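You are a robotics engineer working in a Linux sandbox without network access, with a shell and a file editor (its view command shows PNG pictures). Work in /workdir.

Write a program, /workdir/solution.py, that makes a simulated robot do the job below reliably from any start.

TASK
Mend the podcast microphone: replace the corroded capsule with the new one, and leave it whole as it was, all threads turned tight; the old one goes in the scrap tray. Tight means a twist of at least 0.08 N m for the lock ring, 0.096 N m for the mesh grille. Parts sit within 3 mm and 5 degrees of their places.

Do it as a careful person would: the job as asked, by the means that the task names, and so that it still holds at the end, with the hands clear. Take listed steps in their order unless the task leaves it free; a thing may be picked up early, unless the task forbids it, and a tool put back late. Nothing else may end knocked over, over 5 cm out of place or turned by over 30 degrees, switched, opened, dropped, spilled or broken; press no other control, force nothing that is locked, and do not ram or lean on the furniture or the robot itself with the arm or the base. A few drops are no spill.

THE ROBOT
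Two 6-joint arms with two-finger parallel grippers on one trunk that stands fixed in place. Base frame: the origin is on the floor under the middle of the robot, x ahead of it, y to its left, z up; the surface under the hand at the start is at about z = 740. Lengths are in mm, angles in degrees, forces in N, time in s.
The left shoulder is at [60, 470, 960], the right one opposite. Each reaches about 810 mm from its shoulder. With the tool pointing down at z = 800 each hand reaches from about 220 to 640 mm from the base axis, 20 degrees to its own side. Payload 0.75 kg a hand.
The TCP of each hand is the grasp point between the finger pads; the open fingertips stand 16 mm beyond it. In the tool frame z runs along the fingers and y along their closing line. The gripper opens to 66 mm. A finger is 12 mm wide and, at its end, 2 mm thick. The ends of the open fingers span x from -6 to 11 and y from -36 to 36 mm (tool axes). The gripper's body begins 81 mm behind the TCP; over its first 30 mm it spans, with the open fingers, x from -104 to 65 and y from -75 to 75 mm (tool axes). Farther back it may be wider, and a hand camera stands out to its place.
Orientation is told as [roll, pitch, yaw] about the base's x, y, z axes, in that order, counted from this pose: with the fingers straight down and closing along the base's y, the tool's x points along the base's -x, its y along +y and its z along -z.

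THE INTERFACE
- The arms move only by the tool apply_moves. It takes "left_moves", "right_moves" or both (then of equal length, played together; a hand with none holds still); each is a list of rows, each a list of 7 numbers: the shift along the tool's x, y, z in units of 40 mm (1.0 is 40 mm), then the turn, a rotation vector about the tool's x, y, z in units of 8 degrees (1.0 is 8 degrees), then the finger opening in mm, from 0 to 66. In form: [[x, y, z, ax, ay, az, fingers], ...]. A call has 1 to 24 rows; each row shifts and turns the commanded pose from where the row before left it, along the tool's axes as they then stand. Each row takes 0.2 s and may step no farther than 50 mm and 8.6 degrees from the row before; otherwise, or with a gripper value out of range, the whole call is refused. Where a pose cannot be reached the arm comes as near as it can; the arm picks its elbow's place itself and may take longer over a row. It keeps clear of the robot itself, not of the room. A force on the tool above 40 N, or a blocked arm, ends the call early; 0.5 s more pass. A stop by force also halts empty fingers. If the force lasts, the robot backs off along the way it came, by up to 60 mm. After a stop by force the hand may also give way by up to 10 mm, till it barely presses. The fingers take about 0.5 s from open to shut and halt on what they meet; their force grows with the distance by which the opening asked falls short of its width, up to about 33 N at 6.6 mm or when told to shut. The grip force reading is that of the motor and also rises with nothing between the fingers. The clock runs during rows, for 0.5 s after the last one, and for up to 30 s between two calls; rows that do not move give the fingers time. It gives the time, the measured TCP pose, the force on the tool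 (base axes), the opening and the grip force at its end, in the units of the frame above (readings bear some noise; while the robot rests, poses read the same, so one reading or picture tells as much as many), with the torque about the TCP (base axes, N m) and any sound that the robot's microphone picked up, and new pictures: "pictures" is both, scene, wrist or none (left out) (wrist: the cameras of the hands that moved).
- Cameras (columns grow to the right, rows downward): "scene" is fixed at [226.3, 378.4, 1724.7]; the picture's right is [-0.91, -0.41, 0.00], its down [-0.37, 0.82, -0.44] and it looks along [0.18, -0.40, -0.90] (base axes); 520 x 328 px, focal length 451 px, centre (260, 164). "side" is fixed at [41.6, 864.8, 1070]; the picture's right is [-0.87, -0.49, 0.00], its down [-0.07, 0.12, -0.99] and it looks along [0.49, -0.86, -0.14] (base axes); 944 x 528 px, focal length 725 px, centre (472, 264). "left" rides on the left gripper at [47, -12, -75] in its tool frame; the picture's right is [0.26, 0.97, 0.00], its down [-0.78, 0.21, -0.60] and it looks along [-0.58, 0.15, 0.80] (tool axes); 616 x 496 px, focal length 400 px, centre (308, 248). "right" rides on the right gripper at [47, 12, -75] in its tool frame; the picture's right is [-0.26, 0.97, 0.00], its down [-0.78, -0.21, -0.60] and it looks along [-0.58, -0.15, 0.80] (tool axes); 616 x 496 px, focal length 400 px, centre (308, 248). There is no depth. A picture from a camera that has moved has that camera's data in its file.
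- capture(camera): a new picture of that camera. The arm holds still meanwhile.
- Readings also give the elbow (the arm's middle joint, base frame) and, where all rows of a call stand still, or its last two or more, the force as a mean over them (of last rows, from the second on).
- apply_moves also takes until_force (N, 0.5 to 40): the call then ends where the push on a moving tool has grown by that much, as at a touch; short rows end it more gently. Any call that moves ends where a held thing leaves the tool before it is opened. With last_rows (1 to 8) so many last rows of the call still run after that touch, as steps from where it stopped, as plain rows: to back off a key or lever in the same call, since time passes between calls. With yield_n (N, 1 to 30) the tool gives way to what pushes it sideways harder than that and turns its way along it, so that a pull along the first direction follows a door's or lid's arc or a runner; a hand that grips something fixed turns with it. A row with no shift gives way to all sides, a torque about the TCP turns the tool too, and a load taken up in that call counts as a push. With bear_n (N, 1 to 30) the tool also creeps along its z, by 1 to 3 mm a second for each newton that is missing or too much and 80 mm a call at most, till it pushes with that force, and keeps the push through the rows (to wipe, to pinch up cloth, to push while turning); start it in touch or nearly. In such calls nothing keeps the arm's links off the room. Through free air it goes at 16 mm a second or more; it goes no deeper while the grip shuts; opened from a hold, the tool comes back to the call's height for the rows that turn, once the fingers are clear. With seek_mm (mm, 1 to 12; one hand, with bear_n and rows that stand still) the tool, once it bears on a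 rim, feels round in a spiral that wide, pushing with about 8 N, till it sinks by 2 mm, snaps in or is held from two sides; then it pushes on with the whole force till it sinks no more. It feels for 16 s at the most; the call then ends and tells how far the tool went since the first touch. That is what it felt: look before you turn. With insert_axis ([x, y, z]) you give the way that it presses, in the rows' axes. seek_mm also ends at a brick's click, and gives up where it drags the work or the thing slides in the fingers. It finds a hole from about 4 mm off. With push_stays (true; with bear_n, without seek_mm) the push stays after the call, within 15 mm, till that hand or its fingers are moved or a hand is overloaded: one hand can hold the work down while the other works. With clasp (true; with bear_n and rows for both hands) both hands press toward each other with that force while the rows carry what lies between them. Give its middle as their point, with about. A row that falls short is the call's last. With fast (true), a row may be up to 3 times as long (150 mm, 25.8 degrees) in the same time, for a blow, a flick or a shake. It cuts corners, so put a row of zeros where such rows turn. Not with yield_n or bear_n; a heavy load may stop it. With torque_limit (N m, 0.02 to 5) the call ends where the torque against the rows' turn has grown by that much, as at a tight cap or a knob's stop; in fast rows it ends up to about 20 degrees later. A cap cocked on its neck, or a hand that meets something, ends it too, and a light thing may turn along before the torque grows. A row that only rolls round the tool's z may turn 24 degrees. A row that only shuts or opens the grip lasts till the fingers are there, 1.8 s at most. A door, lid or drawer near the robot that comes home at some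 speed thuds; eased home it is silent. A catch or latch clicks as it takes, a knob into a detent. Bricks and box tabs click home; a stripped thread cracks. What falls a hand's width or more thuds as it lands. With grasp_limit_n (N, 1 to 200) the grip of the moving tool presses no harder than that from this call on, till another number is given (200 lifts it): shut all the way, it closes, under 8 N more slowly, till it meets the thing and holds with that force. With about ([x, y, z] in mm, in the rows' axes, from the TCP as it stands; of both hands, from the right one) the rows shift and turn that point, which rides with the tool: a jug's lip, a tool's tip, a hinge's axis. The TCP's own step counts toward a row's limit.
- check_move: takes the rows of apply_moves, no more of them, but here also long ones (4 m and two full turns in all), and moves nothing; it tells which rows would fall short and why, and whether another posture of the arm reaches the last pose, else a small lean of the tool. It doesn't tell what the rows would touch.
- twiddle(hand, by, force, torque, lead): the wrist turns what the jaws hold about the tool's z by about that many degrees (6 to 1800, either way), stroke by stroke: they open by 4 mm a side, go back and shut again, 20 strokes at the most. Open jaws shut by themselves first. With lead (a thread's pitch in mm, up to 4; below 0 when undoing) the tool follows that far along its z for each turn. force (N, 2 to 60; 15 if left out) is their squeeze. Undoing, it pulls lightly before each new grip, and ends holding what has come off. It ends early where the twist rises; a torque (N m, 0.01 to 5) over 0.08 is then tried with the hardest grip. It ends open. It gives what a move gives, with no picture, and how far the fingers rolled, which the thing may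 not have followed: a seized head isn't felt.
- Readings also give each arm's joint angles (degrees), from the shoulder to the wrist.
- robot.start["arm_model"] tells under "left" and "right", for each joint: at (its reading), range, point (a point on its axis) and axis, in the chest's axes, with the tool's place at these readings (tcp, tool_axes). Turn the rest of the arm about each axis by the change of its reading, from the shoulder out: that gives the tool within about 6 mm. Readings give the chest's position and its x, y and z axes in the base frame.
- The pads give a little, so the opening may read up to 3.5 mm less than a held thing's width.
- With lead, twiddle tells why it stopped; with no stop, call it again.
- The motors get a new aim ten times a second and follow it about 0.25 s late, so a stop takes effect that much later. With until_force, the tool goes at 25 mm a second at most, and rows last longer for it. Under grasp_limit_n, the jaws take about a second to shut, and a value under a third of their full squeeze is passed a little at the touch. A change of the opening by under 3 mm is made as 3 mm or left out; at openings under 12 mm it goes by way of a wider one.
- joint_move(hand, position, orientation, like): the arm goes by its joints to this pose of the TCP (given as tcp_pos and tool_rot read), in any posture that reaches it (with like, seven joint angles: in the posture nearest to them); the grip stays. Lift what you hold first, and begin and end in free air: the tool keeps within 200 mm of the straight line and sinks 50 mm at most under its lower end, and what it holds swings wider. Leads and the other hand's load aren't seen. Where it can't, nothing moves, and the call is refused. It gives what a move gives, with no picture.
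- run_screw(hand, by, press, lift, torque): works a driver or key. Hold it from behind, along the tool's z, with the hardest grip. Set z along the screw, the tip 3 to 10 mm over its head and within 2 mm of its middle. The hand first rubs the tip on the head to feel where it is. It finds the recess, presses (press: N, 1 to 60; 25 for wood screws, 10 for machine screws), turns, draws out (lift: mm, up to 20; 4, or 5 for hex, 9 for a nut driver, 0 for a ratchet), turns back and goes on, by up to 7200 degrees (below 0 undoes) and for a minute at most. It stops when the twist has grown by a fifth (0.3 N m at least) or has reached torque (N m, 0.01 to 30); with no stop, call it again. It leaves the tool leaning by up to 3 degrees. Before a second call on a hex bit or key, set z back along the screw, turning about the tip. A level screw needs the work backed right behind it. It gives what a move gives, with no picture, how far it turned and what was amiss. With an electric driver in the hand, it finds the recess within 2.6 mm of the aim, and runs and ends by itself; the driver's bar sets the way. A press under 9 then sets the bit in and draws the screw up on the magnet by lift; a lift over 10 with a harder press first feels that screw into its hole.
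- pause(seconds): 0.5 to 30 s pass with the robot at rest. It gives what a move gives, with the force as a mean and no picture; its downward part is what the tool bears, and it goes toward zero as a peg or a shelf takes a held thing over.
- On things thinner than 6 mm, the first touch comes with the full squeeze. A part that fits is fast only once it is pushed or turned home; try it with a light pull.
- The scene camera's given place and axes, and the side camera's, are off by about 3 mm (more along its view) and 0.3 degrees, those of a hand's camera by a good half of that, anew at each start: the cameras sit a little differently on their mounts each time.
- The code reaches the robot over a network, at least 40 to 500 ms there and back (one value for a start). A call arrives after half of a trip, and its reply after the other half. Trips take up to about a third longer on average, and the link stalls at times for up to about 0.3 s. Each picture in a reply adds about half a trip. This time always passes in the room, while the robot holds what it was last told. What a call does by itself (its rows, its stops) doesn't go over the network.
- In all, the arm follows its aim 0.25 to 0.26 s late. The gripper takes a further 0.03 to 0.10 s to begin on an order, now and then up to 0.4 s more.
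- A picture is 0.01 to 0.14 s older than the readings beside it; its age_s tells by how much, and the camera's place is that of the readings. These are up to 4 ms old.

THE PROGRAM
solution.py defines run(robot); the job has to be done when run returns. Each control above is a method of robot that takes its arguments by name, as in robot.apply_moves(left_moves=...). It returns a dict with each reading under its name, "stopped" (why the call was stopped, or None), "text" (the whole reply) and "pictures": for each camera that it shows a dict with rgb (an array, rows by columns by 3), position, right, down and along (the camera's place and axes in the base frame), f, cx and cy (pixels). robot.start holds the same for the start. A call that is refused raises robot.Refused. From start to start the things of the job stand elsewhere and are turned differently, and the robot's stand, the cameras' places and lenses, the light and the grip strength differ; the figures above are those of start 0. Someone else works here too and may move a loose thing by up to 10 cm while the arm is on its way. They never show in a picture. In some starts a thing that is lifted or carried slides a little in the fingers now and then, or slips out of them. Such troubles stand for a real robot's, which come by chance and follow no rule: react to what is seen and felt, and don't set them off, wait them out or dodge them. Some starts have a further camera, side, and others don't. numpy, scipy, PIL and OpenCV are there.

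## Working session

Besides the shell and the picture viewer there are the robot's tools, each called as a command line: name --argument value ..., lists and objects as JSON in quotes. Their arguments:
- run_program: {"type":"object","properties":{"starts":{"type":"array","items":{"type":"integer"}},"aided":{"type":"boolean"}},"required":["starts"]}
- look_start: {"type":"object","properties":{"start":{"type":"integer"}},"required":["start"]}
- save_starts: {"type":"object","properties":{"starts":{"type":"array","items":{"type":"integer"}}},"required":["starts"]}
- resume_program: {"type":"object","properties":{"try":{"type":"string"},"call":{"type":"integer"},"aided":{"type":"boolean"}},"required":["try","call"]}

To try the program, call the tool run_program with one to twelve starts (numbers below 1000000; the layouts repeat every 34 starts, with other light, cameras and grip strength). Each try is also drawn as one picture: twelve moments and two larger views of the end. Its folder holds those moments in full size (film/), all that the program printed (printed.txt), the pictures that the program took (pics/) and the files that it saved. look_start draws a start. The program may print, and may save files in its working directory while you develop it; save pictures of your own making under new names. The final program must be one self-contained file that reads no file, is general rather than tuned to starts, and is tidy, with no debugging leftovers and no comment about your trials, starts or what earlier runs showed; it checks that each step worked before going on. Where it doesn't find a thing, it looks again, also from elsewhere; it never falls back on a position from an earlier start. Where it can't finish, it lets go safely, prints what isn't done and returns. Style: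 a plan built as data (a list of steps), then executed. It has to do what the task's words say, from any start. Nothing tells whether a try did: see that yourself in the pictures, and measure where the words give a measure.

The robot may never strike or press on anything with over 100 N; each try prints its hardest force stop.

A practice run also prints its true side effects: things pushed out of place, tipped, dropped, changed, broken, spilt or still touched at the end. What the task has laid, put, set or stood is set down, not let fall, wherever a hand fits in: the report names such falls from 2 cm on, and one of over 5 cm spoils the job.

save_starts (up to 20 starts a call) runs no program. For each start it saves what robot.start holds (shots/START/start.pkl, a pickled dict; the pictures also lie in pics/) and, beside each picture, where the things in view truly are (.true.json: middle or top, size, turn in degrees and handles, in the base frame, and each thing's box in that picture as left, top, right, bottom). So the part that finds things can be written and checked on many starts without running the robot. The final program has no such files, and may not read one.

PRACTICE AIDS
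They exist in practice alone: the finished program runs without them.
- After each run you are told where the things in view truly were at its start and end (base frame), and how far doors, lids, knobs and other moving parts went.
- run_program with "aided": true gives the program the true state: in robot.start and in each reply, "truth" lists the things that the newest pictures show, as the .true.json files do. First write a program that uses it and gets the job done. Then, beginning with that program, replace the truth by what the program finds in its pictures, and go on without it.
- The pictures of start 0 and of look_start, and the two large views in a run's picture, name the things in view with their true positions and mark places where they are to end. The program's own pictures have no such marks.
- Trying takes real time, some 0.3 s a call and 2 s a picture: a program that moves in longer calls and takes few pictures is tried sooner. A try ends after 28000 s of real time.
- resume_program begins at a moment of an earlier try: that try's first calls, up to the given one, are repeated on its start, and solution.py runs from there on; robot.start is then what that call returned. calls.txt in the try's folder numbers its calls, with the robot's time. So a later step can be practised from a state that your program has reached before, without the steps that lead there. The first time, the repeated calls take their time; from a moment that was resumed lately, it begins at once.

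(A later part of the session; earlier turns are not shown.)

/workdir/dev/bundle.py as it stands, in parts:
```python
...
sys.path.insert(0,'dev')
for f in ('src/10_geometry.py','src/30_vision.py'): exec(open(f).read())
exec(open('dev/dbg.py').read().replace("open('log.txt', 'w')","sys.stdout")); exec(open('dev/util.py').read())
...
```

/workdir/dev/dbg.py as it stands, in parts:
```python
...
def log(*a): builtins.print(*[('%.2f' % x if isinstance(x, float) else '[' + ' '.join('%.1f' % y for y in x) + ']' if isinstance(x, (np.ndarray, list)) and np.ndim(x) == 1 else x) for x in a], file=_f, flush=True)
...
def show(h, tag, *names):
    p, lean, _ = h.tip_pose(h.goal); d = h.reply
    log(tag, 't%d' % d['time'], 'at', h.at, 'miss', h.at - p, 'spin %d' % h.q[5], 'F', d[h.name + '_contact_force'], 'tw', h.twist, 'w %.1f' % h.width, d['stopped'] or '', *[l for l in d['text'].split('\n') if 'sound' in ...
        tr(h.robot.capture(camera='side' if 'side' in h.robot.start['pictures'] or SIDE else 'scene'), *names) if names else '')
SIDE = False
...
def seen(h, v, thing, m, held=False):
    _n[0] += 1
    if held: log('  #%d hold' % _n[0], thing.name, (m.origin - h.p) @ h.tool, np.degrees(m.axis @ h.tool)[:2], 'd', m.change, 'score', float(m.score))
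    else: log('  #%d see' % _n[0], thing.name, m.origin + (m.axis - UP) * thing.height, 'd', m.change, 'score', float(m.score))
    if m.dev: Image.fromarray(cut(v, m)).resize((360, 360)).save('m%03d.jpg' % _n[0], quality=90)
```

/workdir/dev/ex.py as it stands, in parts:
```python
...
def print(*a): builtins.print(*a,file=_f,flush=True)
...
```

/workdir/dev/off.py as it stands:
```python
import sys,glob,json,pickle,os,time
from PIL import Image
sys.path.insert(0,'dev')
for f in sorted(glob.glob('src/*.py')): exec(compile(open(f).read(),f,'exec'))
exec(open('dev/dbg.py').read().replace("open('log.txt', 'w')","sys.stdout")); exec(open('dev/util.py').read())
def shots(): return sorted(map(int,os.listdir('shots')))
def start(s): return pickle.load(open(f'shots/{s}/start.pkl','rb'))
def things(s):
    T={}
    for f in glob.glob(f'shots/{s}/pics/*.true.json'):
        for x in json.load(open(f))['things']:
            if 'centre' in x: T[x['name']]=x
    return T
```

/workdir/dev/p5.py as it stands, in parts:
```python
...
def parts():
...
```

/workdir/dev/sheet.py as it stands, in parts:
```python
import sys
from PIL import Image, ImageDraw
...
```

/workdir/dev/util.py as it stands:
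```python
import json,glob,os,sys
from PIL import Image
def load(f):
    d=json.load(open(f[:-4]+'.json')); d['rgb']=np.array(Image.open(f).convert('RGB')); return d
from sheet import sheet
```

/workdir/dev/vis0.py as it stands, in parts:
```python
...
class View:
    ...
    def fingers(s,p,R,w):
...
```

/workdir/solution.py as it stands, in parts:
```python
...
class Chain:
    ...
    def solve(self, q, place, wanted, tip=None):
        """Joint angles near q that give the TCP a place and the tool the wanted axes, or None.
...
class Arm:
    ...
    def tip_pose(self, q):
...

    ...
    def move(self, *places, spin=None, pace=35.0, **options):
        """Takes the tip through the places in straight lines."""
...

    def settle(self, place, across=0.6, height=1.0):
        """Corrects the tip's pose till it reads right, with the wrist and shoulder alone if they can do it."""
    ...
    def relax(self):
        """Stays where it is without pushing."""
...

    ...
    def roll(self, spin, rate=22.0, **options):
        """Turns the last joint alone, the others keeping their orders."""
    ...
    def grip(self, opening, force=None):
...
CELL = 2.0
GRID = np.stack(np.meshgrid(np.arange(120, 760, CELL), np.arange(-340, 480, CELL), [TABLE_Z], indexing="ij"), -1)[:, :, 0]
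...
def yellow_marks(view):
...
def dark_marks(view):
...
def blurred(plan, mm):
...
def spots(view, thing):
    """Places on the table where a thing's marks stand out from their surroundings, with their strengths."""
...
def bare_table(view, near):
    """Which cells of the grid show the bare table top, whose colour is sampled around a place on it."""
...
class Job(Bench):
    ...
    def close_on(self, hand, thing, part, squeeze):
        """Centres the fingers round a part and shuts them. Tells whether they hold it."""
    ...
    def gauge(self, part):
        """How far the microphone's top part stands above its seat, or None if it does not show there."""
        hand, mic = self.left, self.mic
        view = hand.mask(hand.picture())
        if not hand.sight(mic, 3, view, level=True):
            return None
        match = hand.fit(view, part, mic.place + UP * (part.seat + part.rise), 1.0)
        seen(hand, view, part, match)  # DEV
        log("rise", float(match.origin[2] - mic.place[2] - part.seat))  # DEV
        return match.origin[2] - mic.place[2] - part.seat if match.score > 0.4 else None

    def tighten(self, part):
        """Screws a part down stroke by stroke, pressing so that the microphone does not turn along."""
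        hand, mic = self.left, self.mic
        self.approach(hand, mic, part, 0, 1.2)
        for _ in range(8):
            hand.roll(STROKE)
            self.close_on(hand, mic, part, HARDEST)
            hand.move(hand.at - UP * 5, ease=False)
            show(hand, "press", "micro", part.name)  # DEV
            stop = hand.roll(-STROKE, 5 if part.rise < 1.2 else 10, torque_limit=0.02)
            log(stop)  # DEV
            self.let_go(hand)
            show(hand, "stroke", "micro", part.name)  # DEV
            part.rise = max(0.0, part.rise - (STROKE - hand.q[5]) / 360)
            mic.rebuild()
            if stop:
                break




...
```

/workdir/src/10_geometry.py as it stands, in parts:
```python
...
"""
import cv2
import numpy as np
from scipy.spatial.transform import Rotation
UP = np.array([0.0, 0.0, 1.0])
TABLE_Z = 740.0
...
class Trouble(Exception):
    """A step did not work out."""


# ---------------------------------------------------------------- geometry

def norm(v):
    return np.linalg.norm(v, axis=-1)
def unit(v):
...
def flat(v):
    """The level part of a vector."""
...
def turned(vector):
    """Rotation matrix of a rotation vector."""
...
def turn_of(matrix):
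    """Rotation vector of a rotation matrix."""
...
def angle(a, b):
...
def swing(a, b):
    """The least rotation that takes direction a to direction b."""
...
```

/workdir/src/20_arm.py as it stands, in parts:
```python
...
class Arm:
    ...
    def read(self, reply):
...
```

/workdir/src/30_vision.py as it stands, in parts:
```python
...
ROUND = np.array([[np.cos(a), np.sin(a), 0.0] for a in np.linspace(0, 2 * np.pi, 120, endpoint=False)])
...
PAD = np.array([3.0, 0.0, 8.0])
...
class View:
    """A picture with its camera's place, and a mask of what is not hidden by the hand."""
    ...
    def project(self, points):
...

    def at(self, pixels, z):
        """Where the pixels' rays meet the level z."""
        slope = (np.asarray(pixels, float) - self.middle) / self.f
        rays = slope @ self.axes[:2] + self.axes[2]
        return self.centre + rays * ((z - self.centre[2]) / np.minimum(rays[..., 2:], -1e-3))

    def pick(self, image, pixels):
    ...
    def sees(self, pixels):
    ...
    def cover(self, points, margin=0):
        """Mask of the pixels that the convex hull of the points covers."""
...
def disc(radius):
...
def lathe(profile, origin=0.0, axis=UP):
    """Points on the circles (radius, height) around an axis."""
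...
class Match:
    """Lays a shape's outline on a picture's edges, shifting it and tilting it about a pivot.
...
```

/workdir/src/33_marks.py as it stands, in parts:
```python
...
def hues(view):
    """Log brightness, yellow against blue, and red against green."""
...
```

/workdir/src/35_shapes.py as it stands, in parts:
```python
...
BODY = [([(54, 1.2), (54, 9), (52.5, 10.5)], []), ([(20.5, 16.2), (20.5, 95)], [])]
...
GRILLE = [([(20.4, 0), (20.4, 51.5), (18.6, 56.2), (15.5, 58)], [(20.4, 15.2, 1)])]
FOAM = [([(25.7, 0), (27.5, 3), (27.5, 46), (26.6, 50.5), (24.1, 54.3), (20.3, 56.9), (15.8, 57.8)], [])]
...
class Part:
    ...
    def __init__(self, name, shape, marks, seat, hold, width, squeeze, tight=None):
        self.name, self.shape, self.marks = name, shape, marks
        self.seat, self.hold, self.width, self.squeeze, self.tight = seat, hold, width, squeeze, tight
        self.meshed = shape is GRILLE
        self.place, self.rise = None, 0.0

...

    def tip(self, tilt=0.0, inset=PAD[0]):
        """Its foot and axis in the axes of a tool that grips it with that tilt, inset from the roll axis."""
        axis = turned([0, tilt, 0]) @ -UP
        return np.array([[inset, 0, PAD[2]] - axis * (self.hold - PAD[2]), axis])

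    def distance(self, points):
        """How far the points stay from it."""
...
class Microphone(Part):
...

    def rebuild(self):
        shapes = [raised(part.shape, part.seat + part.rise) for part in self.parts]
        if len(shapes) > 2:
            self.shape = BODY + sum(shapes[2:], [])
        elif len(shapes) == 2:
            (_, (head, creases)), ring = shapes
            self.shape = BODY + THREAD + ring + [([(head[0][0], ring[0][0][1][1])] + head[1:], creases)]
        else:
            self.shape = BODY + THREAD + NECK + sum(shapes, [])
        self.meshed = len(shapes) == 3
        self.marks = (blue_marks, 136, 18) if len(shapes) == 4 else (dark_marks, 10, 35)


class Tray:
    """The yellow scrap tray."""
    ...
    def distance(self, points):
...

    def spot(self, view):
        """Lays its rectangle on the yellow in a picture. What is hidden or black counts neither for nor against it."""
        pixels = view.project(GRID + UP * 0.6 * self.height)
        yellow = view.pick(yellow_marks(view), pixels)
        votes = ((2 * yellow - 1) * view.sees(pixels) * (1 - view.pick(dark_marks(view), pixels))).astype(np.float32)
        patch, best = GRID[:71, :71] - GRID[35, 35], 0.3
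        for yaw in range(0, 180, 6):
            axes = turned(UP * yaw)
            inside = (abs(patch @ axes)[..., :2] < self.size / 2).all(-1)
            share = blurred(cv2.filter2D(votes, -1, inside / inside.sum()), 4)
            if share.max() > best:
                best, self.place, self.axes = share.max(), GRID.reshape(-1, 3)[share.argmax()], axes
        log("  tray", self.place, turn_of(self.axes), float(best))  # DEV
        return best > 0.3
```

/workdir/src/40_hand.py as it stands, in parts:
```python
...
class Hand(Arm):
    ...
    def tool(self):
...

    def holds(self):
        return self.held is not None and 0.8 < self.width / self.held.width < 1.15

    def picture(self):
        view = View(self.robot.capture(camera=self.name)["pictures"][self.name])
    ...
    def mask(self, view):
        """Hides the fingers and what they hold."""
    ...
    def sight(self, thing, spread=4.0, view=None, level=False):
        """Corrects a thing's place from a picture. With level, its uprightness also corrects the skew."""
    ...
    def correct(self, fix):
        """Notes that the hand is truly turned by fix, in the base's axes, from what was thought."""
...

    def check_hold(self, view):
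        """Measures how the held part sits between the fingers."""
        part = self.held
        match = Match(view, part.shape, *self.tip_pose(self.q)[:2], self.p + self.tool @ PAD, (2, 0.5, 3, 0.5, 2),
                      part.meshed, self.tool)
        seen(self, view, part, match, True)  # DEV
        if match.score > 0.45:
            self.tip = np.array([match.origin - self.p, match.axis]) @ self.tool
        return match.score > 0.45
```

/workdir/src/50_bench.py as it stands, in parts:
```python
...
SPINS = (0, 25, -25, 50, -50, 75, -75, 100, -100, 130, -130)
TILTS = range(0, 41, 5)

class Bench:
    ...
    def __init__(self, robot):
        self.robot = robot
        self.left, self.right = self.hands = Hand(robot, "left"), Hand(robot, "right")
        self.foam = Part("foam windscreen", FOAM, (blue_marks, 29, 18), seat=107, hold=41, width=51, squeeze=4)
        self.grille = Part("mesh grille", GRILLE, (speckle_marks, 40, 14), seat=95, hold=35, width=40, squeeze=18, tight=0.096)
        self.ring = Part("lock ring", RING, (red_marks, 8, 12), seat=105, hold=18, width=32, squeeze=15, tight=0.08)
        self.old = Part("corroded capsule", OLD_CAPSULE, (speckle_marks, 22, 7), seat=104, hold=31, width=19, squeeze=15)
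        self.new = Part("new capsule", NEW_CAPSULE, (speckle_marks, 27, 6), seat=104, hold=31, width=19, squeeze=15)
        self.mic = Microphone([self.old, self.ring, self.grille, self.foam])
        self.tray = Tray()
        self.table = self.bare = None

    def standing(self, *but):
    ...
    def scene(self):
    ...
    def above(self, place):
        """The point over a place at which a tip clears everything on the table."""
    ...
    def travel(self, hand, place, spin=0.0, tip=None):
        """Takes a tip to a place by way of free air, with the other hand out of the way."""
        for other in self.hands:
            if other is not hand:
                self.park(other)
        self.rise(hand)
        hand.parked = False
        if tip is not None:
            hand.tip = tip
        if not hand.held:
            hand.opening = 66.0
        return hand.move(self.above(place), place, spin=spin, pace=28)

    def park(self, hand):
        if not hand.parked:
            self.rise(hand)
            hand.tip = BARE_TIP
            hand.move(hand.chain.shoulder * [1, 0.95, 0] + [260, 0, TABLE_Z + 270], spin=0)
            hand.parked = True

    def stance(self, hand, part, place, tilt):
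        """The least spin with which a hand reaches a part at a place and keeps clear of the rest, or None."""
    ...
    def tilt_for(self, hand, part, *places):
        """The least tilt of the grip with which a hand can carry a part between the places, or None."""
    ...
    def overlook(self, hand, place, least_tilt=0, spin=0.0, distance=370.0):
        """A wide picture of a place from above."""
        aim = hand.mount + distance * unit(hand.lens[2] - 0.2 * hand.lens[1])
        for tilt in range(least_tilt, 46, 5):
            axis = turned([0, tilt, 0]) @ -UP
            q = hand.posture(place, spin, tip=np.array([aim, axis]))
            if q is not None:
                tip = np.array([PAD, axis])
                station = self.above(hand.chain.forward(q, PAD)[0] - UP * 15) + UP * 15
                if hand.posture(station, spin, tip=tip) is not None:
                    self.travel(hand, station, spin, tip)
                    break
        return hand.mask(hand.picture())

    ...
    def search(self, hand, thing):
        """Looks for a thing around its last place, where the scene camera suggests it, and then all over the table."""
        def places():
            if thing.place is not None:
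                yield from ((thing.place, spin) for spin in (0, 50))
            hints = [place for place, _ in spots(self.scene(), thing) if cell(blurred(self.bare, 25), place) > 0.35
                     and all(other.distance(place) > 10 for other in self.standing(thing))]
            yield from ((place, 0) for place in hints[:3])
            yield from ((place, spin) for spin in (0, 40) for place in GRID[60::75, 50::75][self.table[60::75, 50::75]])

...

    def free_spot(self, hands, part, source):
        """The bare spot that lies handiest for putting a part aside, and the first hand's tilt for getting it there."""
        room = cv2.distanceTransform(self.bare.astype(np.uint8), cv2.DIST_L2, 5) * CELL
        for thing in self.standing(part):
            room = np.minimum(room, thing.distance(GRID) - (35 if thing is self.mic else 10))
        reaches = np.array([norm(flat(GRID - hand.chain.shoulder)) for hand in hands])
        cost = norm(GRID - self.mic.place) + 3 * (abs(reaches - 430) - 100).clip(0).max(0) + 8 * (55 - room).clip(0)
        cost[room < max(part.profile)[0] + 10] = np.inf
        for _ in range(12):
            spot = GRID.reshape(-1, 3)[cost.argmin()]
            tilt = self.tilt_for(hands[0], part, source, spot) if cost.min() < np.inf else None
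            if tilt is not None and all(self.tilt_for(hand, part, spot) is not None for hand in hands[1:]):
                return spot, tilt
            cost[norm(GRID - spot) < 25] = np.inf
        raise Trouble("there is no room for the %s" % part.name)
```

View /workdir/t.png

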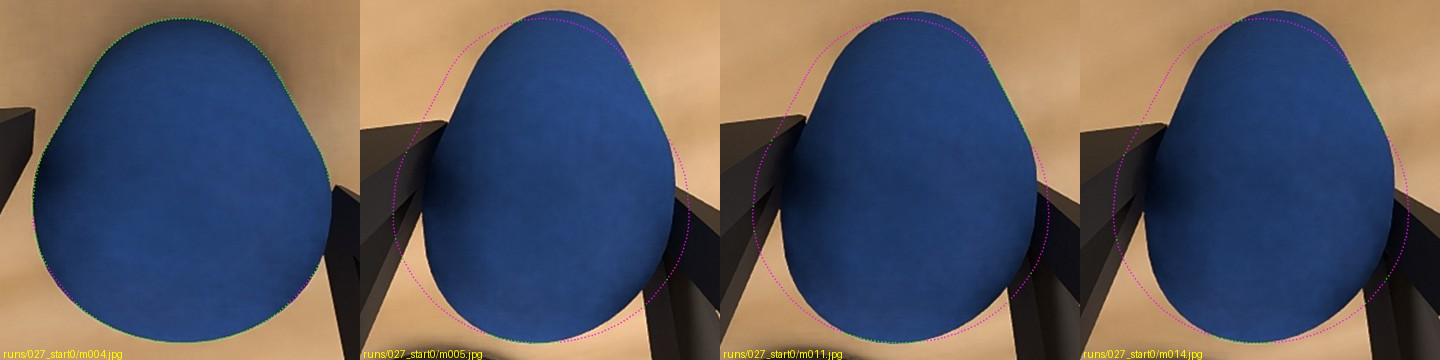

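```bash
cd /workdir; grep -n capture runs/027_start0/calls.txt | sed -n '/^6[3-4]/p' | tr '\n' ' '; ls runs/027_start0/pics | grep 'left.png' | tr '\n' ' '; cat > dev/b5.py <<'EOF'
exec(open('dev/off.py').read())
F=sorted(glob.glob('runs/027_start0/pics/*_left.png')); F=[f for f in F if '/000' not in f]
for f,w in ((F[5],47.9),(F[11],45.1),(F[14],49)):
  R=[]
  for sy in (.78,.8,.82,.84,.86,.88):
    for sx in (1,1.03,1.06,1.09,1.12):
        v=View(load(f)); S=np.array([sx,sy,1]); v.centre=np.array([47.9,-12.7,-77.3])/S; v.axes=CA*S
        m=Match(v,FOAM,np.array([3,0,41.]),-UP,PAD,(2,.5,3,.5,2)); R.append((round(m.score,2),sx,sy,m.change))
  print(w/55,*sorted(R,key=lambda r:-r[0])[:3])
EOF
python3 dev/b5.py
```

```text
63:63 65.7 s capture 633:633 966.8 s capture 635:635 970.0 s capture 640:640 978.2 s capture 646:646 989.0 s capture 648:648 992.2 s capture 665_left.png 672_left.png 675_left.png 696_left.png 698_left.png 702_left.png 708_left.png 710_left.png 715_left.png 722_left.png 724_left.png 730_left.png 736_left.png 738_left.png 742_left.png 749_left.png 751_left.png 755_left.png 761_left.png 763_left.png 767_left.png Traceback (most recent call last):
  File "/workdir/dev/b5.py", line 7, in <module>
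    v=View(load(f)); S=np.array([sx,sy,1]); v.centre=np.array([47.9,-12.7,-77.3])/S; v.axes=CA*S
                                                                                            ^^
NameError: name 'CA' is not defined
```

```bash
cd /workdir; echo "CA=np.array([[.256,.9667,0],[-.7759,.2054,-.5965],[-.5766,.1528,.8026]])" >> dev/off.py; python3 dev/b5.py
```

```text
0.8709090909090909 (np.float32(0.9), 1, 0.8, array([ 0.4,  0.1,  0.3, -0.6,  0.3])) (np.float32(0.86), 1.06, 0.84, array([-1.9,  0.7,  3.7, -0.3,  0.5])) (np.float32(0.79), 1.03, 0.84, array([-1.3,  0.6,  2.6,  0. ,  1.2]))
0.8200000000000001 (np.float32(0.89), 1, 0.82, array([-0.8,  0.1,  0.4, -0.2, -0.2])) (np.float32(0.89), 1.03, 0.84, array([-2. ,  0.4,  2.1, -0.2, -0. ])) (np.float32(0.88), 1.06, 0.86, array([-3.2,  0.7,  3.8, -0.1,  0.1]))
0.8909090909090909 (np.float32(0.91), 1, 0.8, array([ 0.2,  0.1,  2.3, -0.2,  0.2])) (np.float32(0.91), 1.03, 0.82, array([-1.1,  0.5,  4. , -0.1,  0.3])) (np.float32(0.88), 1.06, 0.84, array([-2.2,  0.8,  5.8, -0. ,  0.5]))
```

```bash
cd /workdir; python3 - <<'EOF'
import re
def sub(f,a,b):
    s=open(f).read(); assert a in s,(f,a); open(f,'w').write(s.replace(a,b))
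sub('src/10_geometry.py','import cv2\n','import copy\n\nimport cv2\n')
sub('src/10_geometry.py','''    """A step did not work out."""
''','''    """A step did not work out."""


class Slipped(Trouble):
    """A part has left the fingers."""
''')
sub('src/30_vision.py','''    def at(self, pixels, z):
        """Where the pixels' rays meet the level z."""
        slope = (np.asarray(pixels, float) - self.middle) / self.f
        rays = slope @ self.axes[:2] + self.axes[2]
        return self.centre + rays * ((z - self.centre[2]) / np.minimum(rays[..., 2:], -1e-3))
''','''    def unsquashed(self, centre, direction, share):
        """The view in which a thing that is squashed to a share of its width counts as round."""
        view, squash = copy.copy(self), np.eye(3) + (share - 1) * np.outer(direction, direction)
        view.centre, view.axes = centre + np.linalg.solve(squash, self.centre - centre), self.axes @ squash
        return view
''')
s=open('src/40_hand.py').read(); a=s.index('    def check_hold')
s=s[:a]+'''    def close_on(self, part, foot, squeeze):
        """Shuts the fingers on a part that stands between them. Tells whether they hold it."""
        self.grip(part.width - 1 if part.soft else 0.0, squeeze)
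        show(self, "grip " + part.name)  # DEV
        if not part.fills(self.width):
            self.grip(66.0)
            return False
        point, axis = np.array([foot - self.p, UP]) @ self.tool * [1, 0, 1]
        self.held, self.tip = part, np.array([point, unit(axis)])
        return True

    def let_go(self):
        """Takes the load off the fingers and opens them."""
        part, self.held = self.held, None
        self.relax()
        self.grip(min(66.0, part.width + 17))

    def send(self, orders, **options):
        reason = super().send(orders, **options)
        if self.held and ("left the tool" in str(reason) or not self.held.fills(self.width)):
            raise Slipped("the %s has slipped from the fingers" % self.held.name)
        return reason

    def check_hold(self, view):
        """Measures how the held part sits between the fingers."""
        part, best = self.held, None
        shares = (0.94, 0.9, 0.98, 0.86, 0.82) if part.soft else (1,)
        for spread, share in [(spread, share) for spread in ((2, 0.5, 3, 0.5, 2), (4, 0.5, 6, 0.5, 9)) for share in shares]:
            match = Match(view.unsquashed(self.p, self.tool[:, 1], share), part.shape, *self.tip_pose(self.q)[:2],
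                          self.p + self.tool @ PAD, spread, part.meshed, self.tool)
            best = match if best is None or match.score > best.score else best
            if best.score > (0.5 if part.meshed else 0.75):
                break
        seen(self, view, part, best, True)  # DEV
        if best.score > 0.4:
            self.tip = np.array([best.origin - self.p, best.axis]) @ self.tool
        elif part.soft and part.marks[0](view)[view.cover(lathe(part.profile, *self.tip_pose(self.q)[:2]))].mean() < 0.4:
            raise Slipped("the %s has slipped from the fingers" % part.name)


'''
s=s.replace('''    def holds(self):
        return self.held is not None and 0.8 < self.width / self.held.width < 1.15

''','')
open('src/40_hand.py','w').write(s)
sub('src/35_shapes.py','self.meshed = shape is GRILLE','self.meshed, self.soft = shape is GRILLE, shape is FOAM')
sub('src/35_shapes.py','''    def tip(self''','''    def fills(self, opening):
        return abs(opening - self.width) < 4

    def tip(self''')
sub('src/50_bench.py','width=51, squeeze=4','width=52, squeeze=12')
sub('src/50_bench.py','TILTS = range(0, 41, 5)','TILTS = range(0, 36, 5)\nHANDY_REACH = 545.0')
sub('src/50_bench.py','hand.chain.shoulder * [1, 0.95, 0] + [260, 0, TABLE_Z + 270]','hand.chain.shoulder * [1, 1.25, 0] + [230, 0, TABLE_Z + 270]')
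sub('src/50_bench.py','self.table = self.bare = None','self.table, self.bare = np.ones(GRID.shape[:2], bool), np.zeros(GRID.shape[:2], bool)')
s=open('src/50_bench.py').read(); a=s.index('    def free_spot')
s=s[:a]+'''    def find_tray(self, hand):
        """Looks for the tray from the hand, from the scene camera, and then from all over the table."""
        def views():
            yield self.scene()
            if self.tray.place is not None:
                yield self.overlook(hand, self.tray.place)
            self.park(hand)
            yield self.scene()
            yield from (self.overlook(hand, place) for place in self.lookouts())

        if not any(self.tray.spot(view) for view in views()):
            raise Trouble("the scrap tray is nowhere to be seen")

    def lookouts(self):
        return GRID[60::75, 50::75][self.table[60::75, 50::75]]

    def align(self, hand):
        """Learns how the hand is truly turned, by a slanting look at the microphone from afar."""
        view = self.overlook(hand, self.mic.place + UP * 40, least_tilt=15)
        sighted = copy.copy(self.mic)
        if hand.sight(sighted, 15, view, level=True):
            seen_at, known_at = flat(sighted.place - hand.p), flat(self.mic.place - hand.p)
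            if angle(seen_at, known_at) < 9 and abs(norm(seen_at) - norm(known_at)) < 15:
                hand.correct(swing(seen_at, known_at))
        log("align", hand.name, turn_of(hand.skew), hand.mount, len(hand.mounts))  # DEV

    def note_bare(self, view):
        self.bare |= bare_table(view, self.mic.place)
        if self.bare.mean() > 0.1:
            self.table = cv2.dilate(self.bare.astype(np.uint8), disc(60 / CELL)) > 0

    def room(self, *but):
        """For each cell of the grid, how far it is from anything that stands on the table, and from its edge."""
        bare = self.bare.copy()
        for thing in but:
            bare |= thing.distance(GRID) < 25
        room = cv2.distanceTransform(bare.astype(np.uint8), cv2.DIST_L2, 5) * CELL
        return np.min([room] + [thing.distance(flat(GRID) + UP * (thing.place[2] + 1)) - 8 for thing in self.standing(*but)], 0)

    def berth(self):
        """Where the microphone is worked on: where it stands, or the nearest free place within handy reach."""
        mic, shoulder = self.mic, self.left.chain.shoulder
        if norm(flat(mic.place - shoulder)) < HANDY_REACH + 12:
            return mic.place
        cost = norm(GRID - mic.place) + 9 * (norm(flat(GRID - shoulder)) - HANDY_REACH).clip(0) + 2 * (75 - self.room(mic)).clip(0)
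        return mic.place + flat(GRID.reshape(-1, 3)[cost.argmin()] - mic.place)

    def free_spot(self, hand, taker):
        """The handiest bare spot where one hand can stand the part that it holds and the taker can pick it up."""
        part, berth = hand.held, self.berth()
        room = np.minimum(self.room(), np.minimum(norm(GRID - berth), norm(GRID - self.mic.place)) - 90)
        reaches = np.array([norm(flat(GRID - each.chain.shoulder)) for each in (hand, taker)])
        cost = norm(GRID - berth) + 3 * (abs(reaches - 420) - 100).clip(0).max(0) + 8 * (55 - room).clip(0)
        cost[room < max(part.profile)[0] + 6] = np.inf
        while cost.min() < np.inf:
            spot = GRID.reshape(-1, 3)[cost.argmin()]
            if self.stance(hand, part, spot, hand.tilt) is not None and self.tilt_for(taker, part, spot) is not None:
                return spot
            cost[(norm(GRID - spot) < 25) | (reaches.max(0) > 700)] = np.inf
        raise Trouble("there is no room for the %s" % part.name)


'''
s=s.replace("for place in GRID[60::75, 50::75][self.table[60::75, 50::75]])","for place in self.lookouts())")
open('src/50_bench.py','w').write(s)
EOF
cat > src/60_job.py <<'EOF'
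# ---------------------------------------------------------------- handling

THREAD_LENGTH = 3.0
PITCH = 1.0
STROKE = 160.0
HARDEST = 200


class Handling(Bench):
    """Picking up, setting down, and taking parts off the microphone and putting them on."""

    def approach(self, hand, part, tilt, inset=PAD[0]):
        """Brings the open fingers just over a part. Tells whether it still stands where it stood."""
        thing = self.mic if part in self.mic.parts else part
        before = thing.place
        spin = self.stance(hand, part, self.foot(part), tilt) or 0.0
        self.travel(hand, thing.place + UP * (thing.height - part.hold + 28), spin, part.tip(tilt, inset))
        if not hand.sight(thing, 6, level=thing is self.mic and tilt < 20):
            self.search(hand, thing)
            return False
        return norm(flat(thing.place - before)) < 8

    def foot(self, part):
        return self.mic.place + UP * (part.seat + part.rise) if part in self.mic.parts else part.place

    def grasp(self, hand, part, squeeze):
        """Centres the fingers round a part that is under or between them and shuts them."""
        thing = self.mic if part in self.mic.parts else part
        hand.opening = min(66.0, part.width + 17)
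        if norm(self.foot(part) - hand.at) > 8:
            hand.move(np.r_[thing.place[:2], hand.at[2]], self.foot(part) + UP * 2, pace=8)
        if not hand.sight(thing, 3, level=thing is self.mic and hand.tilt < 10) or norm(self.foot(part) - hand.at) > 12:
            return False
        hand.settle(self.foot(part), 0.9, 1.3)
        return hand.close_on(part, self.foot(part), squeeze)

    def pick(self, hand, part, tilt):
        if self.approach(hand, part, tilt) and self.grasp(hand, part, part.squeeze):
            part.place = None
            hand.move(hand.at + UP * 25, pace=8)
            hand.check_hold(hand.picture())

    def lower(self, hand, base, height, lowest, lag=2.5):
        """Sinks the held part over a base point in short steps till it is held up. Gives the height reached."""
        while height > lowest and hand.at[2] - base[2] < height + lag:
            height -= 4
            hand.move(base + UP * height, pace=2, ease=False)
            log("  down %d" % height, hand.at - base)  # DEV
        return hand.at[2] - base[2]

    def hover(self, hand, place, height):
        """Brings the held part upright over a place, and gives the picture from there."""
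        for _ in range(3):
            tip = hand.tip
            self.travel(hand, place + UP * height, self.stance(hand, hand.held, place, hand.tilt) or 0.0)
            view = hand.picture()
            hand.check_hold(view)
            if angle(tip[1], hand.tip[1]) < 4:
                break
        return hand.mask(view)

    def set_down(self, hand, place):
        """Stands the held part at a place. Keeps hold of it if something is in the way."""
        part = hand.held
        self.hover(hand, place, 36)
        hand.move(place + UP * 8, pace=5, ease=False)
        if self.lower(hand, place, 8, -4 if part.soft else -12) > 11:
            self.bare &= norm(GRID - place) > 30
            return
        part.place = hand.at
        hand.let_go()
        hand.sight(part, 3)
        show(hand, "set down", part.name, "micro")  # DEV

    def take_off(self, part, tilt):
        """Lifts the top part off the microphone, unless the microphone comes along."""
        hand, mic = self.left, self.mic
        if not (self.approach(hand, part, tilt) and self.grasp(hand, part, part.squeeze)):
            return
        start = hand.at
        mic.remove(part)
        hand.move(start + UP * 12, pace=2)
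        view = hand.mask(hand.picture())
        stays, comes = (Match(view, BODY, place, UP, hand.p, (2, 2, 0.5, 0.3, 0.3)).score
                        for place in (mic.place, mic.place + hand.at - start))
        show(hand, "lift stays %.2f comes %.2f" % (stays, comes), "micro", part.name)  # DEV
        if comes > stays:
            mic.add(part, part.rise)
            hand.move(start - UP, pace=2)
            hand.let_go()
            part.rise = max(0.0, part.rise - PITCH)
            return
        hand.move(np.r_[start[:2], mic.place[2] + mic.height + 8], pace=3)

    def put_on(self, part):
        """Lowers the held part onto the microphone, starting afresh where it catches."""
        hand, mic = self.left, self.mic
        rise = THREAD_LENGTH if part.tight else 0.0
        rest, before = part.seat + rise, mic.place
        view = self.hover(hand, mic.place + UP * rest, mic.height + 12 - rest)
        if not hand.sight(mic, 3, view) or norm(mic.place - before) > 8:
            self.search(hand, mic)
            return
        height = mic.height + 3
        for attempt in range(10):
            base = mic.place + 0.25 * attempt * ROUND[attempt * 46 % len(ROUND)]
            hand.settle(base + UP * height, 0.7, 1.5)
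            height = self.lower(hand, base, height, rest - 8, 7 if part.soft else 2.5)
            if height < rest + 2:
                mic.add(part, rise)
                hand.let_go()
                show(hand, "put on", part.name, "micro")  # DEV
                return
            show(hand, "CAUGHT", part.name, "micro")  # DEV
            height += 4
            hand.move(base + UP * height, pace=3)
            view = hand.picture()
            hand.check_hold(view)
            hand.sight(mic, 3, hand.mask(view))
        self.set_down(hand, self.free_spot(hand, hand))

    def gauge(self, part):
        """How far the microphone's top part stands above its seat, or None if it does not show there."""
        hand, mic = self.left, self.mic
        view = hand.mask(hand.picture())
        if not hand.sight(mic, 3, view):
            return None
        match = hand.fit(view, part, self.foot(part), 1.0)
        seen(hand, view, part, match)  # DEV
        log("rise", float(match.origin[2] - mic.place[2] - part.seat))  # DEV
        return match.origin[2] - mic.place[2] - part.seat if match.score > 0.4 else None

    def pass_on(self, part, place, hands):
        """One move toward having a part in one of the hands, gripped so that it can be stood at a place.

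        Gives that hand once it is so.
        """
        holder = next((hand for hand in self.hands if hand.held is part), None)
        if holder in hands and self.stance(holder, part, place, holder.tilt) is not None:
            return holder
        if holder:
            taker = min(hands, key=lambda hand: norm(place - hand.chain.shoulder))
            self.set_down(holder, self.free_spot(holder, taker))
            return None
        able = [self.left] if part in self.mic.parts else self.hands
        ways = [(hand, self.tilt_for(hand, part, self.foot(part), place)) for hand in able if hand in hands]
        ways = [way for way in ways if way[1] is not None] or [(hand, self.tilt_for(hand, part, self.foot(part))) for hand in able]
        hand, tilt = min(ways, key=lambda way: 90 if way[1] is None else way[1])
        log("way", part.name, hand.name, tilt)  # DEV
        if tilt is None:
            raise Trouble("no hand gets at the %s" % part.name)
        if part in self.mic.parts:
            self.take_off(part, tilt)
        else:
            if hand.lean_doubt > 1:
                self.align(hand)
            self.pick(hand, part, tilt)
        return None

    def bite(self, part, spin):
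        """Grips a threaded part for a stroke, and presses so that the microphone does not turn along."""
        hand = self.left
        hand.tip = part.tip(0, 1.2)
        place, lean, _ = hand.tip_pose(hand.q)
        if (norm(place - self.foot(part)) > 8 or angle(lean, UP) > 4) and not self.approach(hand, part, 0, 1.2):
            return False
        hand.roll(spin)
        self.idle_twists.append(abs(hand.twist))
        if not self.grasp(hand, part, HARDEST):
            self.rise(hand)
            return False
        hand.move(hand.at - UP * 5, ease=False)
        return True

    def turn_home(self, part):
        """One tightening stroke, in ever shorter steps toward the thread's end. Gives the twist reached."""
        hand, idle, twists = self.left, np.median(self.idle_twists), [0.0] * 3
        while hand.goal[5] > -STROKE and np.mean(twists[-2:]) < 0.2 and twists[-1] < 0.28 and sum(twists[-12:]) < 1.7:
            step = 2.0 if max(twists[-2:]) > 0.06 else max(8.0, 360 * (part.rise / PITCH - 0.4))
            before = hand.goal[5]
            stopped = hand.roll(max(before - step, -STROKE), 7, **({"torque_limit": 0.02} if step > 8 else {}))
            part.rise = max(0.0, part.rise - (before - hand.goal[5]) / 360 * PITCH)
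            twists.append(0.07 if stopped else hand.twist - idle)
            if stopped:
                hand.move(hand.at - UP * 5, ease=False)
        log("  idle %.3f twists" % idle, " ".join("%d" % (100 * t) for t in twists[3:]))  # DEV
        return np.mean(twists[-3:]) if hand.goal[5] > -STROKE else 0.0


# ---------------------------------------------------------------- the steps

def tries(count, failure):
    """Runs a loop that many times, and then gives up."""
    yield from range(count)
    raise Trouble(failure)


class Job(Handling):
    """The steps of the repair. Each goes on from the state that it finds and checks its outcome."""

    def survey(self, mic):
        for hand in self.hands:
            self.park(hand)
            hand.picture()
        view, hand = self.scene(), self.left
        mic.place = next((place for place, _ in spots(view, mic)), None)
        for _ in tries(4, "the microphone does not show clearly"):
            if mic.place is not None:
                self.travel(hand, mic.place + UP * (mic.height + 10), tip=self.foam.tip(15))
                if hand.sight(mic, 10, level=True):
                    break
            self.search(hand, mic)
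        self.align(hand)
        self.note_bare(view)
        self.tray.spot(view)
        for side in (-50, 20):
            toward = turned(UP * side) @ unit(flat(hand.chain.shoulder - mic.place))
            self.note_bare(self.overlook(hand, mic.place + 130 * toward))
        if self.tray.place is None:
            self.find_tray(hand)
        self.search(hand, self.new)

    def draw_near(self, mic):
        hand = self.left
        for _ in tries(5, "the microphone cannot be brought within reach"):
            berth = self.berth()
            if berth is mic.place:
                return
            tilt = self.tilt_for(hand, mic, mic.place, mic.place + UP * 90)
            if tilt is not None and self.approach(hand, mic, tilt) and self.grasp(hand, mic, mic.squeeze):
                hand.move(hand.at + UP * 14, berth + UP * 14, pace=5)
                show(hand, "carried", "micro")  # DEV
                self.lower(hand, berth, 14, -8)
                mic.place = hand.at
                hand.let_go()
                hand.sight(mic, 5)
                show(hand, "moved", "micro")  # DEV

    def unscrew(self, part):
        hand = self.left
        for _ in tries(12, "the %s does not come loose" % part.name):
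            if part.rise >= THREAD_LENGTH:
                return
            if self.bite(part, -STROKE):
                hand.roll(STROKE, 12)
                self.idle_twists.append(abs(hand.twist))
                self.mic.add(part, min(THREAD_LENGTH, part.rise + (hand.q[5] + STROKE) / 360 * PITCH))
                hand.let_go()
                show(hand, "undone", "micro", part.name)  # DEV

    def set_aside(self, part):
        hand = self.left
        for _ in tries(8, "the %s cannot be set aside" % part.name):
            if part in self.mic.parts:
                if part.tight:
                    self.unscrew(part)
                self.pass_on(part, self.foot(part), [hand])
            elif hand.held:
                self.set_down(hand, self.free_spot(hand, hand))
            else:
                return

    def scrap(self, part):
        tray = self.tray
        for _ in tries(12, "the %s cannot be brought to the tray" % part.name):
            if part.place is not None and tray.distance(part.place) < 0:
                return
            before = tray.place
            hand = self.pass_on(part, tray.place + UP * tray.height, self.hands)
            if hand:
                self.travel(hand, tray.place + UP * 150, self.stance(hand, part, tray.place + UP * tray.height, hand.tilt))
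                if not tray.spot(hand.mask(hand.picture()), confirm=True):
                    self.find_tray(hand)
                if norm(tray.place - before) < 15:
                    self.set_down(hand, tray.place + UP * tray.floor)

    def fit(self, part):
        mic = self.mic
        for _ in tries(14, "the %s does not go on" % part.name):
            if part not in mic.parts:
                if self.pass_on(part, mic.place + UP * part.seat, [self.left]):
                    self.put_on(part)
                continue
            rise = self.gauge(part)
            if rise is not None and rise < part.rise + 1.8:
                return
            raise Trouble("the %s does not sit right" % part.name)

    def tighten(self, part):
        for _ in tries(12, "the %s does not get tight" % part.name):
            if self.bite(part, STROKE):
                twist = self.turn_home(part)
                self.mic.rebuild()
                self.left.let_go()
                show(self.left, "stroke %.2f" % twist, "micro", part.name)  # DEV
                if twist > 1.3 * part.tight:
                    break
        if (self.gauge(part) or 0.0) > 1.5:
            raise Trouble("the %s binds before it is down" % part.name)

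    def withdraw(self, _):
        for hand in self.hands:
            if hand.held:
                self.set_down(hand, self.free_spot(hand, hand))
            self.park(hand)

    def recover(self):
        raise Trouble("a part has slipped")


PLAN = [
    ("look over the bench", Job.survey, "mic"),
    ("pull off the foam windscreen", Job.set_aside, "foam"),
    ("bring the microphone within reach", Job.draw_near, "mic"),
    ("unscrew the mesh grille", Job.unscrew, "grille"),
    ("set the mesh grille aside", Job.set_aside, "grille"),
    ("unscrew the lock ring", Job.unscrew, "ring"),
    ("set the lock ring aside", Job.set_aside, "ring"),
    ("put the corroded capsule in the scrap tray", Job.scrap, "old"),
    ("put the new capsule in", Job.fit, "new"),
    ("put the lock ring on", Job.fit, "ring"),
    ("tighten the lock ring", Job.tighten, "ring"),
    ("put the mesh grille on", Job.fit, "grille"),
    ("tighten the mesh grille", Job.tighten, "grille"),
    ("push the foam windscreen on", Job.fit, "foam"),
    ("take the hands away", Job.withdraw, "mic"),
]


def run(robot):
    job = Job(robot)
    for number, (words, step, name) in enumerate(PLAN):
        log("==", words, "t%d" % job.left.reply["time"])  # DEV
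        try:
            for _ in tries(4, "the %s keeps slipping" % getattr(job, name).name):
                try:
                    step(job, getattr(job, name))
                    break
                except Slipped:
                    show(job.left, "SLIPPED", "micro", getattr(job, name).name)  # DEV
                    job.recover()
        except (Trouble, robot.Refused) as trouble:
            log("TROUBLE", trouble)  # DEV
            print("Stopped, because %s. Not done: %s." % (trouble, "; ".join(words for words, _, _ in PLAN[number:])))
            return
    print("The microphone is mended.")
EOF
python3 - <<'EOF'
def sub(f,a,b):
    s=open(f).read(); assert a in s,(f,a); open(f,'w').write(s.replace(a,b))
import os; os.chdir('/workdir')
sub('src/35_shapes.py','''    def rebuild(self):''','''    def add(self, part, rise):
        self.parts += [] if part in self.parts else [part]
        part.place, part.rise = None, rise
        self.rebuild()

    def remove(self, part):
        self.parts.remove(part)
        self.rebuild()

    def rebuild(self):''')
s=open('src/35_shapes.py').read(); a=s.index('    def spot(self')
s=s[:a]+'''    def spot(self, view, confirm=False):
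        """Lays its rectangle on the yellow in a picture. What is hidden or black counts neither for nor against it.

        With confirm, a glimpse will do, but only if it agrees with the known place.
        """
        pixels = view.project(GRID + UP * 0.6 * self.height)
        yellow = view.pick(yellow_marks(view), pixels)
        votes = ((2 * yellow - 1) * view.sees(pixels) * (1 - view.pick(dark_marks(view), pixels))).astype(np.float32)
        patch, fits = GRID[:71, :71] - GRID[35, 35], []
        for axes in [self.axes] if confirm else [turned(UP * yaw) for yaw in range(0, 180, 6)]:
            inside = (abs(patch @ axes)[..., :2] < self.size / 2).all(-1)
            share = blurred(cv2.filter2D(votes, -1, inside / inside.sum()), 4) - (norm(GRID - self.place) / 300 if confirm else 0)
            fits.append((share.max(), GRID.reshape(-1, 3)[share.argmax()], axes))
        share, place, axes = max(fits, key=lambda fit: fit[0])
        log("  tray", place, turn_of(axes), float(share))  # DEV
        if share < (0.15 if confirm else 0.5) or confirm and norm(place - self.place) > 14:
            return False
        self.place, self.axes = place, axes
        return True


'''
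open('src/35_shapes.py','w').write(s)
sub('src/50_bench.py','''        self.tray = Tray()
''','''        self.tray = Tray()
        self.idle_twists = []
''')
sub('src/50_bench.py','''        self.rise(hand)
        hand.parked = False
        if tip is not None:
            hand.tip = tip
        if not hand.held:
            hand.opening = 66.0
        return hand.move(self.above(place), place, spin=spin, pace=28)''','''        if tip is None and norm(place - hand.at) < 15:
            hand.move(place, pace=8)
            return
        self.rise(hand)
        hand.parked = False
        if tip is not None:
            hand.tip, hand.opening = tip, 66.0
        hand.move(self.above(place), place, spin=spin, pace=28)''')
sub('src/50_bench.py','''                    self.travel(hand, station, spin, tip)
                    break''','''                    held_tip = hand.tip
                    self.travel(hand, station, spin, tip)
                    hand.tip = held_tip if hand.held else tip
                    break''')
sub('src/50_bench.py','''hand.tip, hand.opening = tip, 66.0''','''hand.tip = tip
        if not hand.held:
            hand.opening = 66.0''')
sub('src/50_bench.py','''PAD)[0] - UP * 15) + UP * 15''','''PAD)[0] - UP * 35) + UP * 35''')
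sub('dev/dbg.py',"'side' if 'side' in h.robot.start['pictures'] or SIDE else 'scene'), *names) if names else '')","h.name), *names) if names and 'truth' in h.robot.start else '')")
EOF
sh dev/build.sh; cat dev/dbg.py >> solution.py; cat > dev/build.sh <<'EOF'
cd /workdir
if [ "$1" = final ]; then cat src/*.py | grep -v '# DEV' > solution.py
elif [ -n "$1" ]; then cat src/*.py dev/dbg.py dev/$1.py > solution.py; else cat src/*.py dev/dbg.py > solution.py; fi
python3 -m py_compile solution.py; python3 -m pyflakes solution.py 2>/dev/null | grep -v 'imported but\|redefinition'
EOF
sh dev/build.sh
```

```text
(no output)
```

run_program --starts '[1]' --aided true

```text
start 1: the program ran to its end; ended at 86 s after 51 calls; force stops 0; side effects: none; picture: runs/028_start1/film.png
truly, at the start (base frame, mm): podcast microphone middle [441.0, 151.0, 796.0], turned -79.0 degrees; new capsule middle [579.0, 116.0, 755.0], turned 99.0 degrees; foam windscreen middle [441.0, 151.0, 876.0], turned -79.0 degrees; mesh grille middle [441.0, 151.0, 864.0], turned -79.0 degrees; scrap tray top [523.0, -47.0, 744.0], turned -142.0 degrees; capsule holder middle [412.0, -40.0, 746.0], turned 90.0 degrees; scrap tray middle [523.0, -47.0, 753.0], turned -142.0 degrees; black keycap middle [412.0, 456.0, 745.0], turned -84.0 degrees; orange keycap middle [472.0, 456.0, 745.0], turned -99.0 degrees; purple keycap middle [412.0, 508.0, 745.0], turned -92.0 degrees; blue keycap middle [472.0, 508.0, 745.0], turned -84.0 degrees; red keycap middle [412.0, 560.0, 745.0], turned -94.0 degrees; green keycap middle [532.0, 508.0, 745.0], turned -90.0 degrees; white keycap middle [472.0, 560.0, 745.0], turned -99.0 degrees; jog wheel middle [592.0, 450.0, 748.0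], turned 90.0 degrees; yellow keycap middle [532.0, 560.0, 745.0], turned -92.0 degrees
truly, at the end (base frame, mm): podcast microphone middle [441.0, 151.0, 796.0], turned -79.0 degrees; new capsule middle [579.0, 116.0, 755.0], turned 99.0 degrees; foam windscreen middle [441.0, 151.0, 876.0], turned -79.0 degrees; mesh grille middle [441.0, 151.0, 864.0], turned -79.0 degrees; scrap tray top [523.0, -47.0, 744.0], turned -142.0 degrees; jog wheel middle [592.0, 450.0, 748.0], turned 90.0 degrees; orange keycap middle [472.0, 456.0, 745.0], turned -99.0 degrees; green keycap middle [532.0, 508.0, 745.0], turned -90.0 degrees; blue keycap middle [472.0, 508.0, 745.0], turned -84.0 degrees; black keycap middle [412.0, 456.0, 745.0], turned -84.0 degrees; yellow keycap middle [532.0, 560.0, 745.0], turned -92.0 degrees; red plug middle [458.0, -465.0, 745.0], turned 90.0 degrees; purple keycap middle [412.0, 508.0, 745.0], turned -92.0 degrees; white keycap middle [472.0, 560.0, 745.0], turned -99.0 degrees; red plug middle [458.0, -425.0, 745.0], turned 90.0 degrees; leaflet middle [776.0, 99.0, 873.0], turned -99.0 degrees
Stopped, because the scrap tray is nowhere to be seen. Not done: look over the bench; pull off the foam windscreen; bring the microphone within reach; unscrew the mesh grille; set the mesh grille aside; unscrew the lock ring; set the lock ring aside; put the corroded capsule in the scrap tray; put the new capsule in; put the lock ring on; tighten the lock ring; put the mesh grille on; tighten the mesh grille; push the foam windscreen on; take the hands away.
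```

```bash
cd /workdir; d=$(ls -d runs/* | tail -1); cut -c1-150 $d/log.txt | grep -v '^grip\|see microphone' | sed 's/ miss .* w / w /; s/ d \[.*\] / /' | head -150
```

```text
== look over the bench t0
align left [2.9 -1.4 -2.5] [49.5 -13.4 -77.8] 3
  tray [136.0 -70.0 740.0] [0.0 0.0 30.0] 0.00
  tray [128.0 220.0 740.0] [0.0 0.0 144.0] 0.00
  tray [146.0 82.0 740.0] [0.0 0.0 150.0] 0.00
  tray [562.0 -50.0 740.0] [0.0 0.0 126.0] 0.05
  tray [522.0 -32.0 740.0] [0.0 0.0 42.0] 0.15
  tray [526.0 -34.0 740.0] [0.0 0.0 36.0] 0.12
  tray [544.0 -46.0 740.0] [0.0 0.0 36.0] 0.02
  tray [532.0 -44.0 740.0] [0.0 0.0 36.0] 0.12
  tray [532.0 -46.0 740.0] [0.0 0.0 36.0] 0.19
  tray [532.0 -48.0 740.0] [0.0 0.0 36.0] 0.17
  tray [502.0 46.0 740.0] [0.0 0.0 60.0] 0.00
  tray [530.0 -46.0 740.0] [0.0 0.0 36.0] 0.01
  tray [494.0 -112.0 740.0] [0.0 0.0 72.0] 0.02
  tray [350.0 330.0 740.0] [0.0 0.0 96.0] 0.00
  tray [732.0 46.0 740.0] [0.0 0.0 60.0] 0.00
  tray [526.0 -28.0 740.0] [0.0 0.0 126.0] 0.05
  tray [482.0 -138.0 740.0] [0.0 0.0 84.0] 0.01
  tray [494.0 -30.0 740.0] [0.0 0.0 6.0] 0.00
  tray [610.0 46.0 740.0] [0.0 0.0 90.0] 0.00
TROUBLE the scrap tray is nowhere to be seen
```

```bash
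cd /workdir; cat > dev/b6.py <<'EOF'
exec(open('dev/off.py').read())
X=[]
for s in shots():
    d=start(s)
    for n in ('right','scene'):
        th={x['name']:x for x in json.load(open(glob.glob(f'shots/{s}/pics/*{n}.true.json')[0]))['things'] if 'box' in x and 'centre' in x}
        if 'scrap tray' not in th: continue
        v=View(d['pictures'][n]); l,y,r=hues(v); b=th['scrap tray']['box']; sl=np.s_[b[1]:b[3],b[0]:b[2]]
        w=(l>np.percentile(l,50))&(y>np.percentile(y[l>np.percentile(l,50)],50)); wy,wr=np.median(y[w]),np.median(r[w])
        m=y[sl]>wy+.2
        if m.sum()>200: X.append([s,n=='scene',wy,wr,np.percentile(y[w],95),*np.percentile(y[sl][m],[15,50]),np.median(r[sl][m])])
X=np.array(X); np.set_printoptions(precision=2)
print(len(X)); print(np.percentile(X[:,2:],[0,10,50,90,100],0)); print(np.percentile(X[:,[4,5,6]]-X[:,[2]],[0,10,50,90,100],0).T,np.percentile(X[:,7]-X[:,3],[0,50,100])); print(X[X[:,0]==1])
EOF
python3 dev/b6.py; d=runs/028_start1; ls $d/pics | grep png | tr '\n' ' '; python3 dev/sheet.py 3 520 360 $(ls $d/pics/*scene.png | sed -n 2p) $(ls $d/pics/*left.png | sed -n '4,8p')
```

```text
107
[[ 0.08 -0.07  0.14  0.53  0.62  0.07]
 [ 0.28  0.12  0.35  0.68  0.8   0.24]
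 [ 0.35  0.15  0.42  0.78  0.94  0.29]
 [ 0.43  0.2   0.52  0.89  1.09  0.33]
 [ 0.47  0.22  0.59  1.04  1.28  0.38]]
[[0.04 0.05 0.07 0.11 0.15]
 [0.25 0.33 0.42 0.53 0.63]
 [0.41 0.48 0.58 0.71 0.88]] [0.1  0.13 0.18]
[[1.   0.   0.37 0.16 0.43 0.86 1.06 0.31]
 [1.   1.   0.36 0.15 0.45 0.7  0.9  0.27]]
000_left.png 000_right.png 000_scene.png 000_side.png 001_left.png 002_right.png 004_left.png 007_right.png 008_scene.png 011_left.png 013_left.png 016_left.png 018_left.png 019_scene.png 021_scene.png 025_left.png 027_left.png 030_left.png 032_left.png 035_left.png 037_left.png 040_left.png 042_left.png 045_left.png 047_left.png 050_left.png 052_left.png 055_left.png 057_left.png 060_left.png 062_left.png 
```

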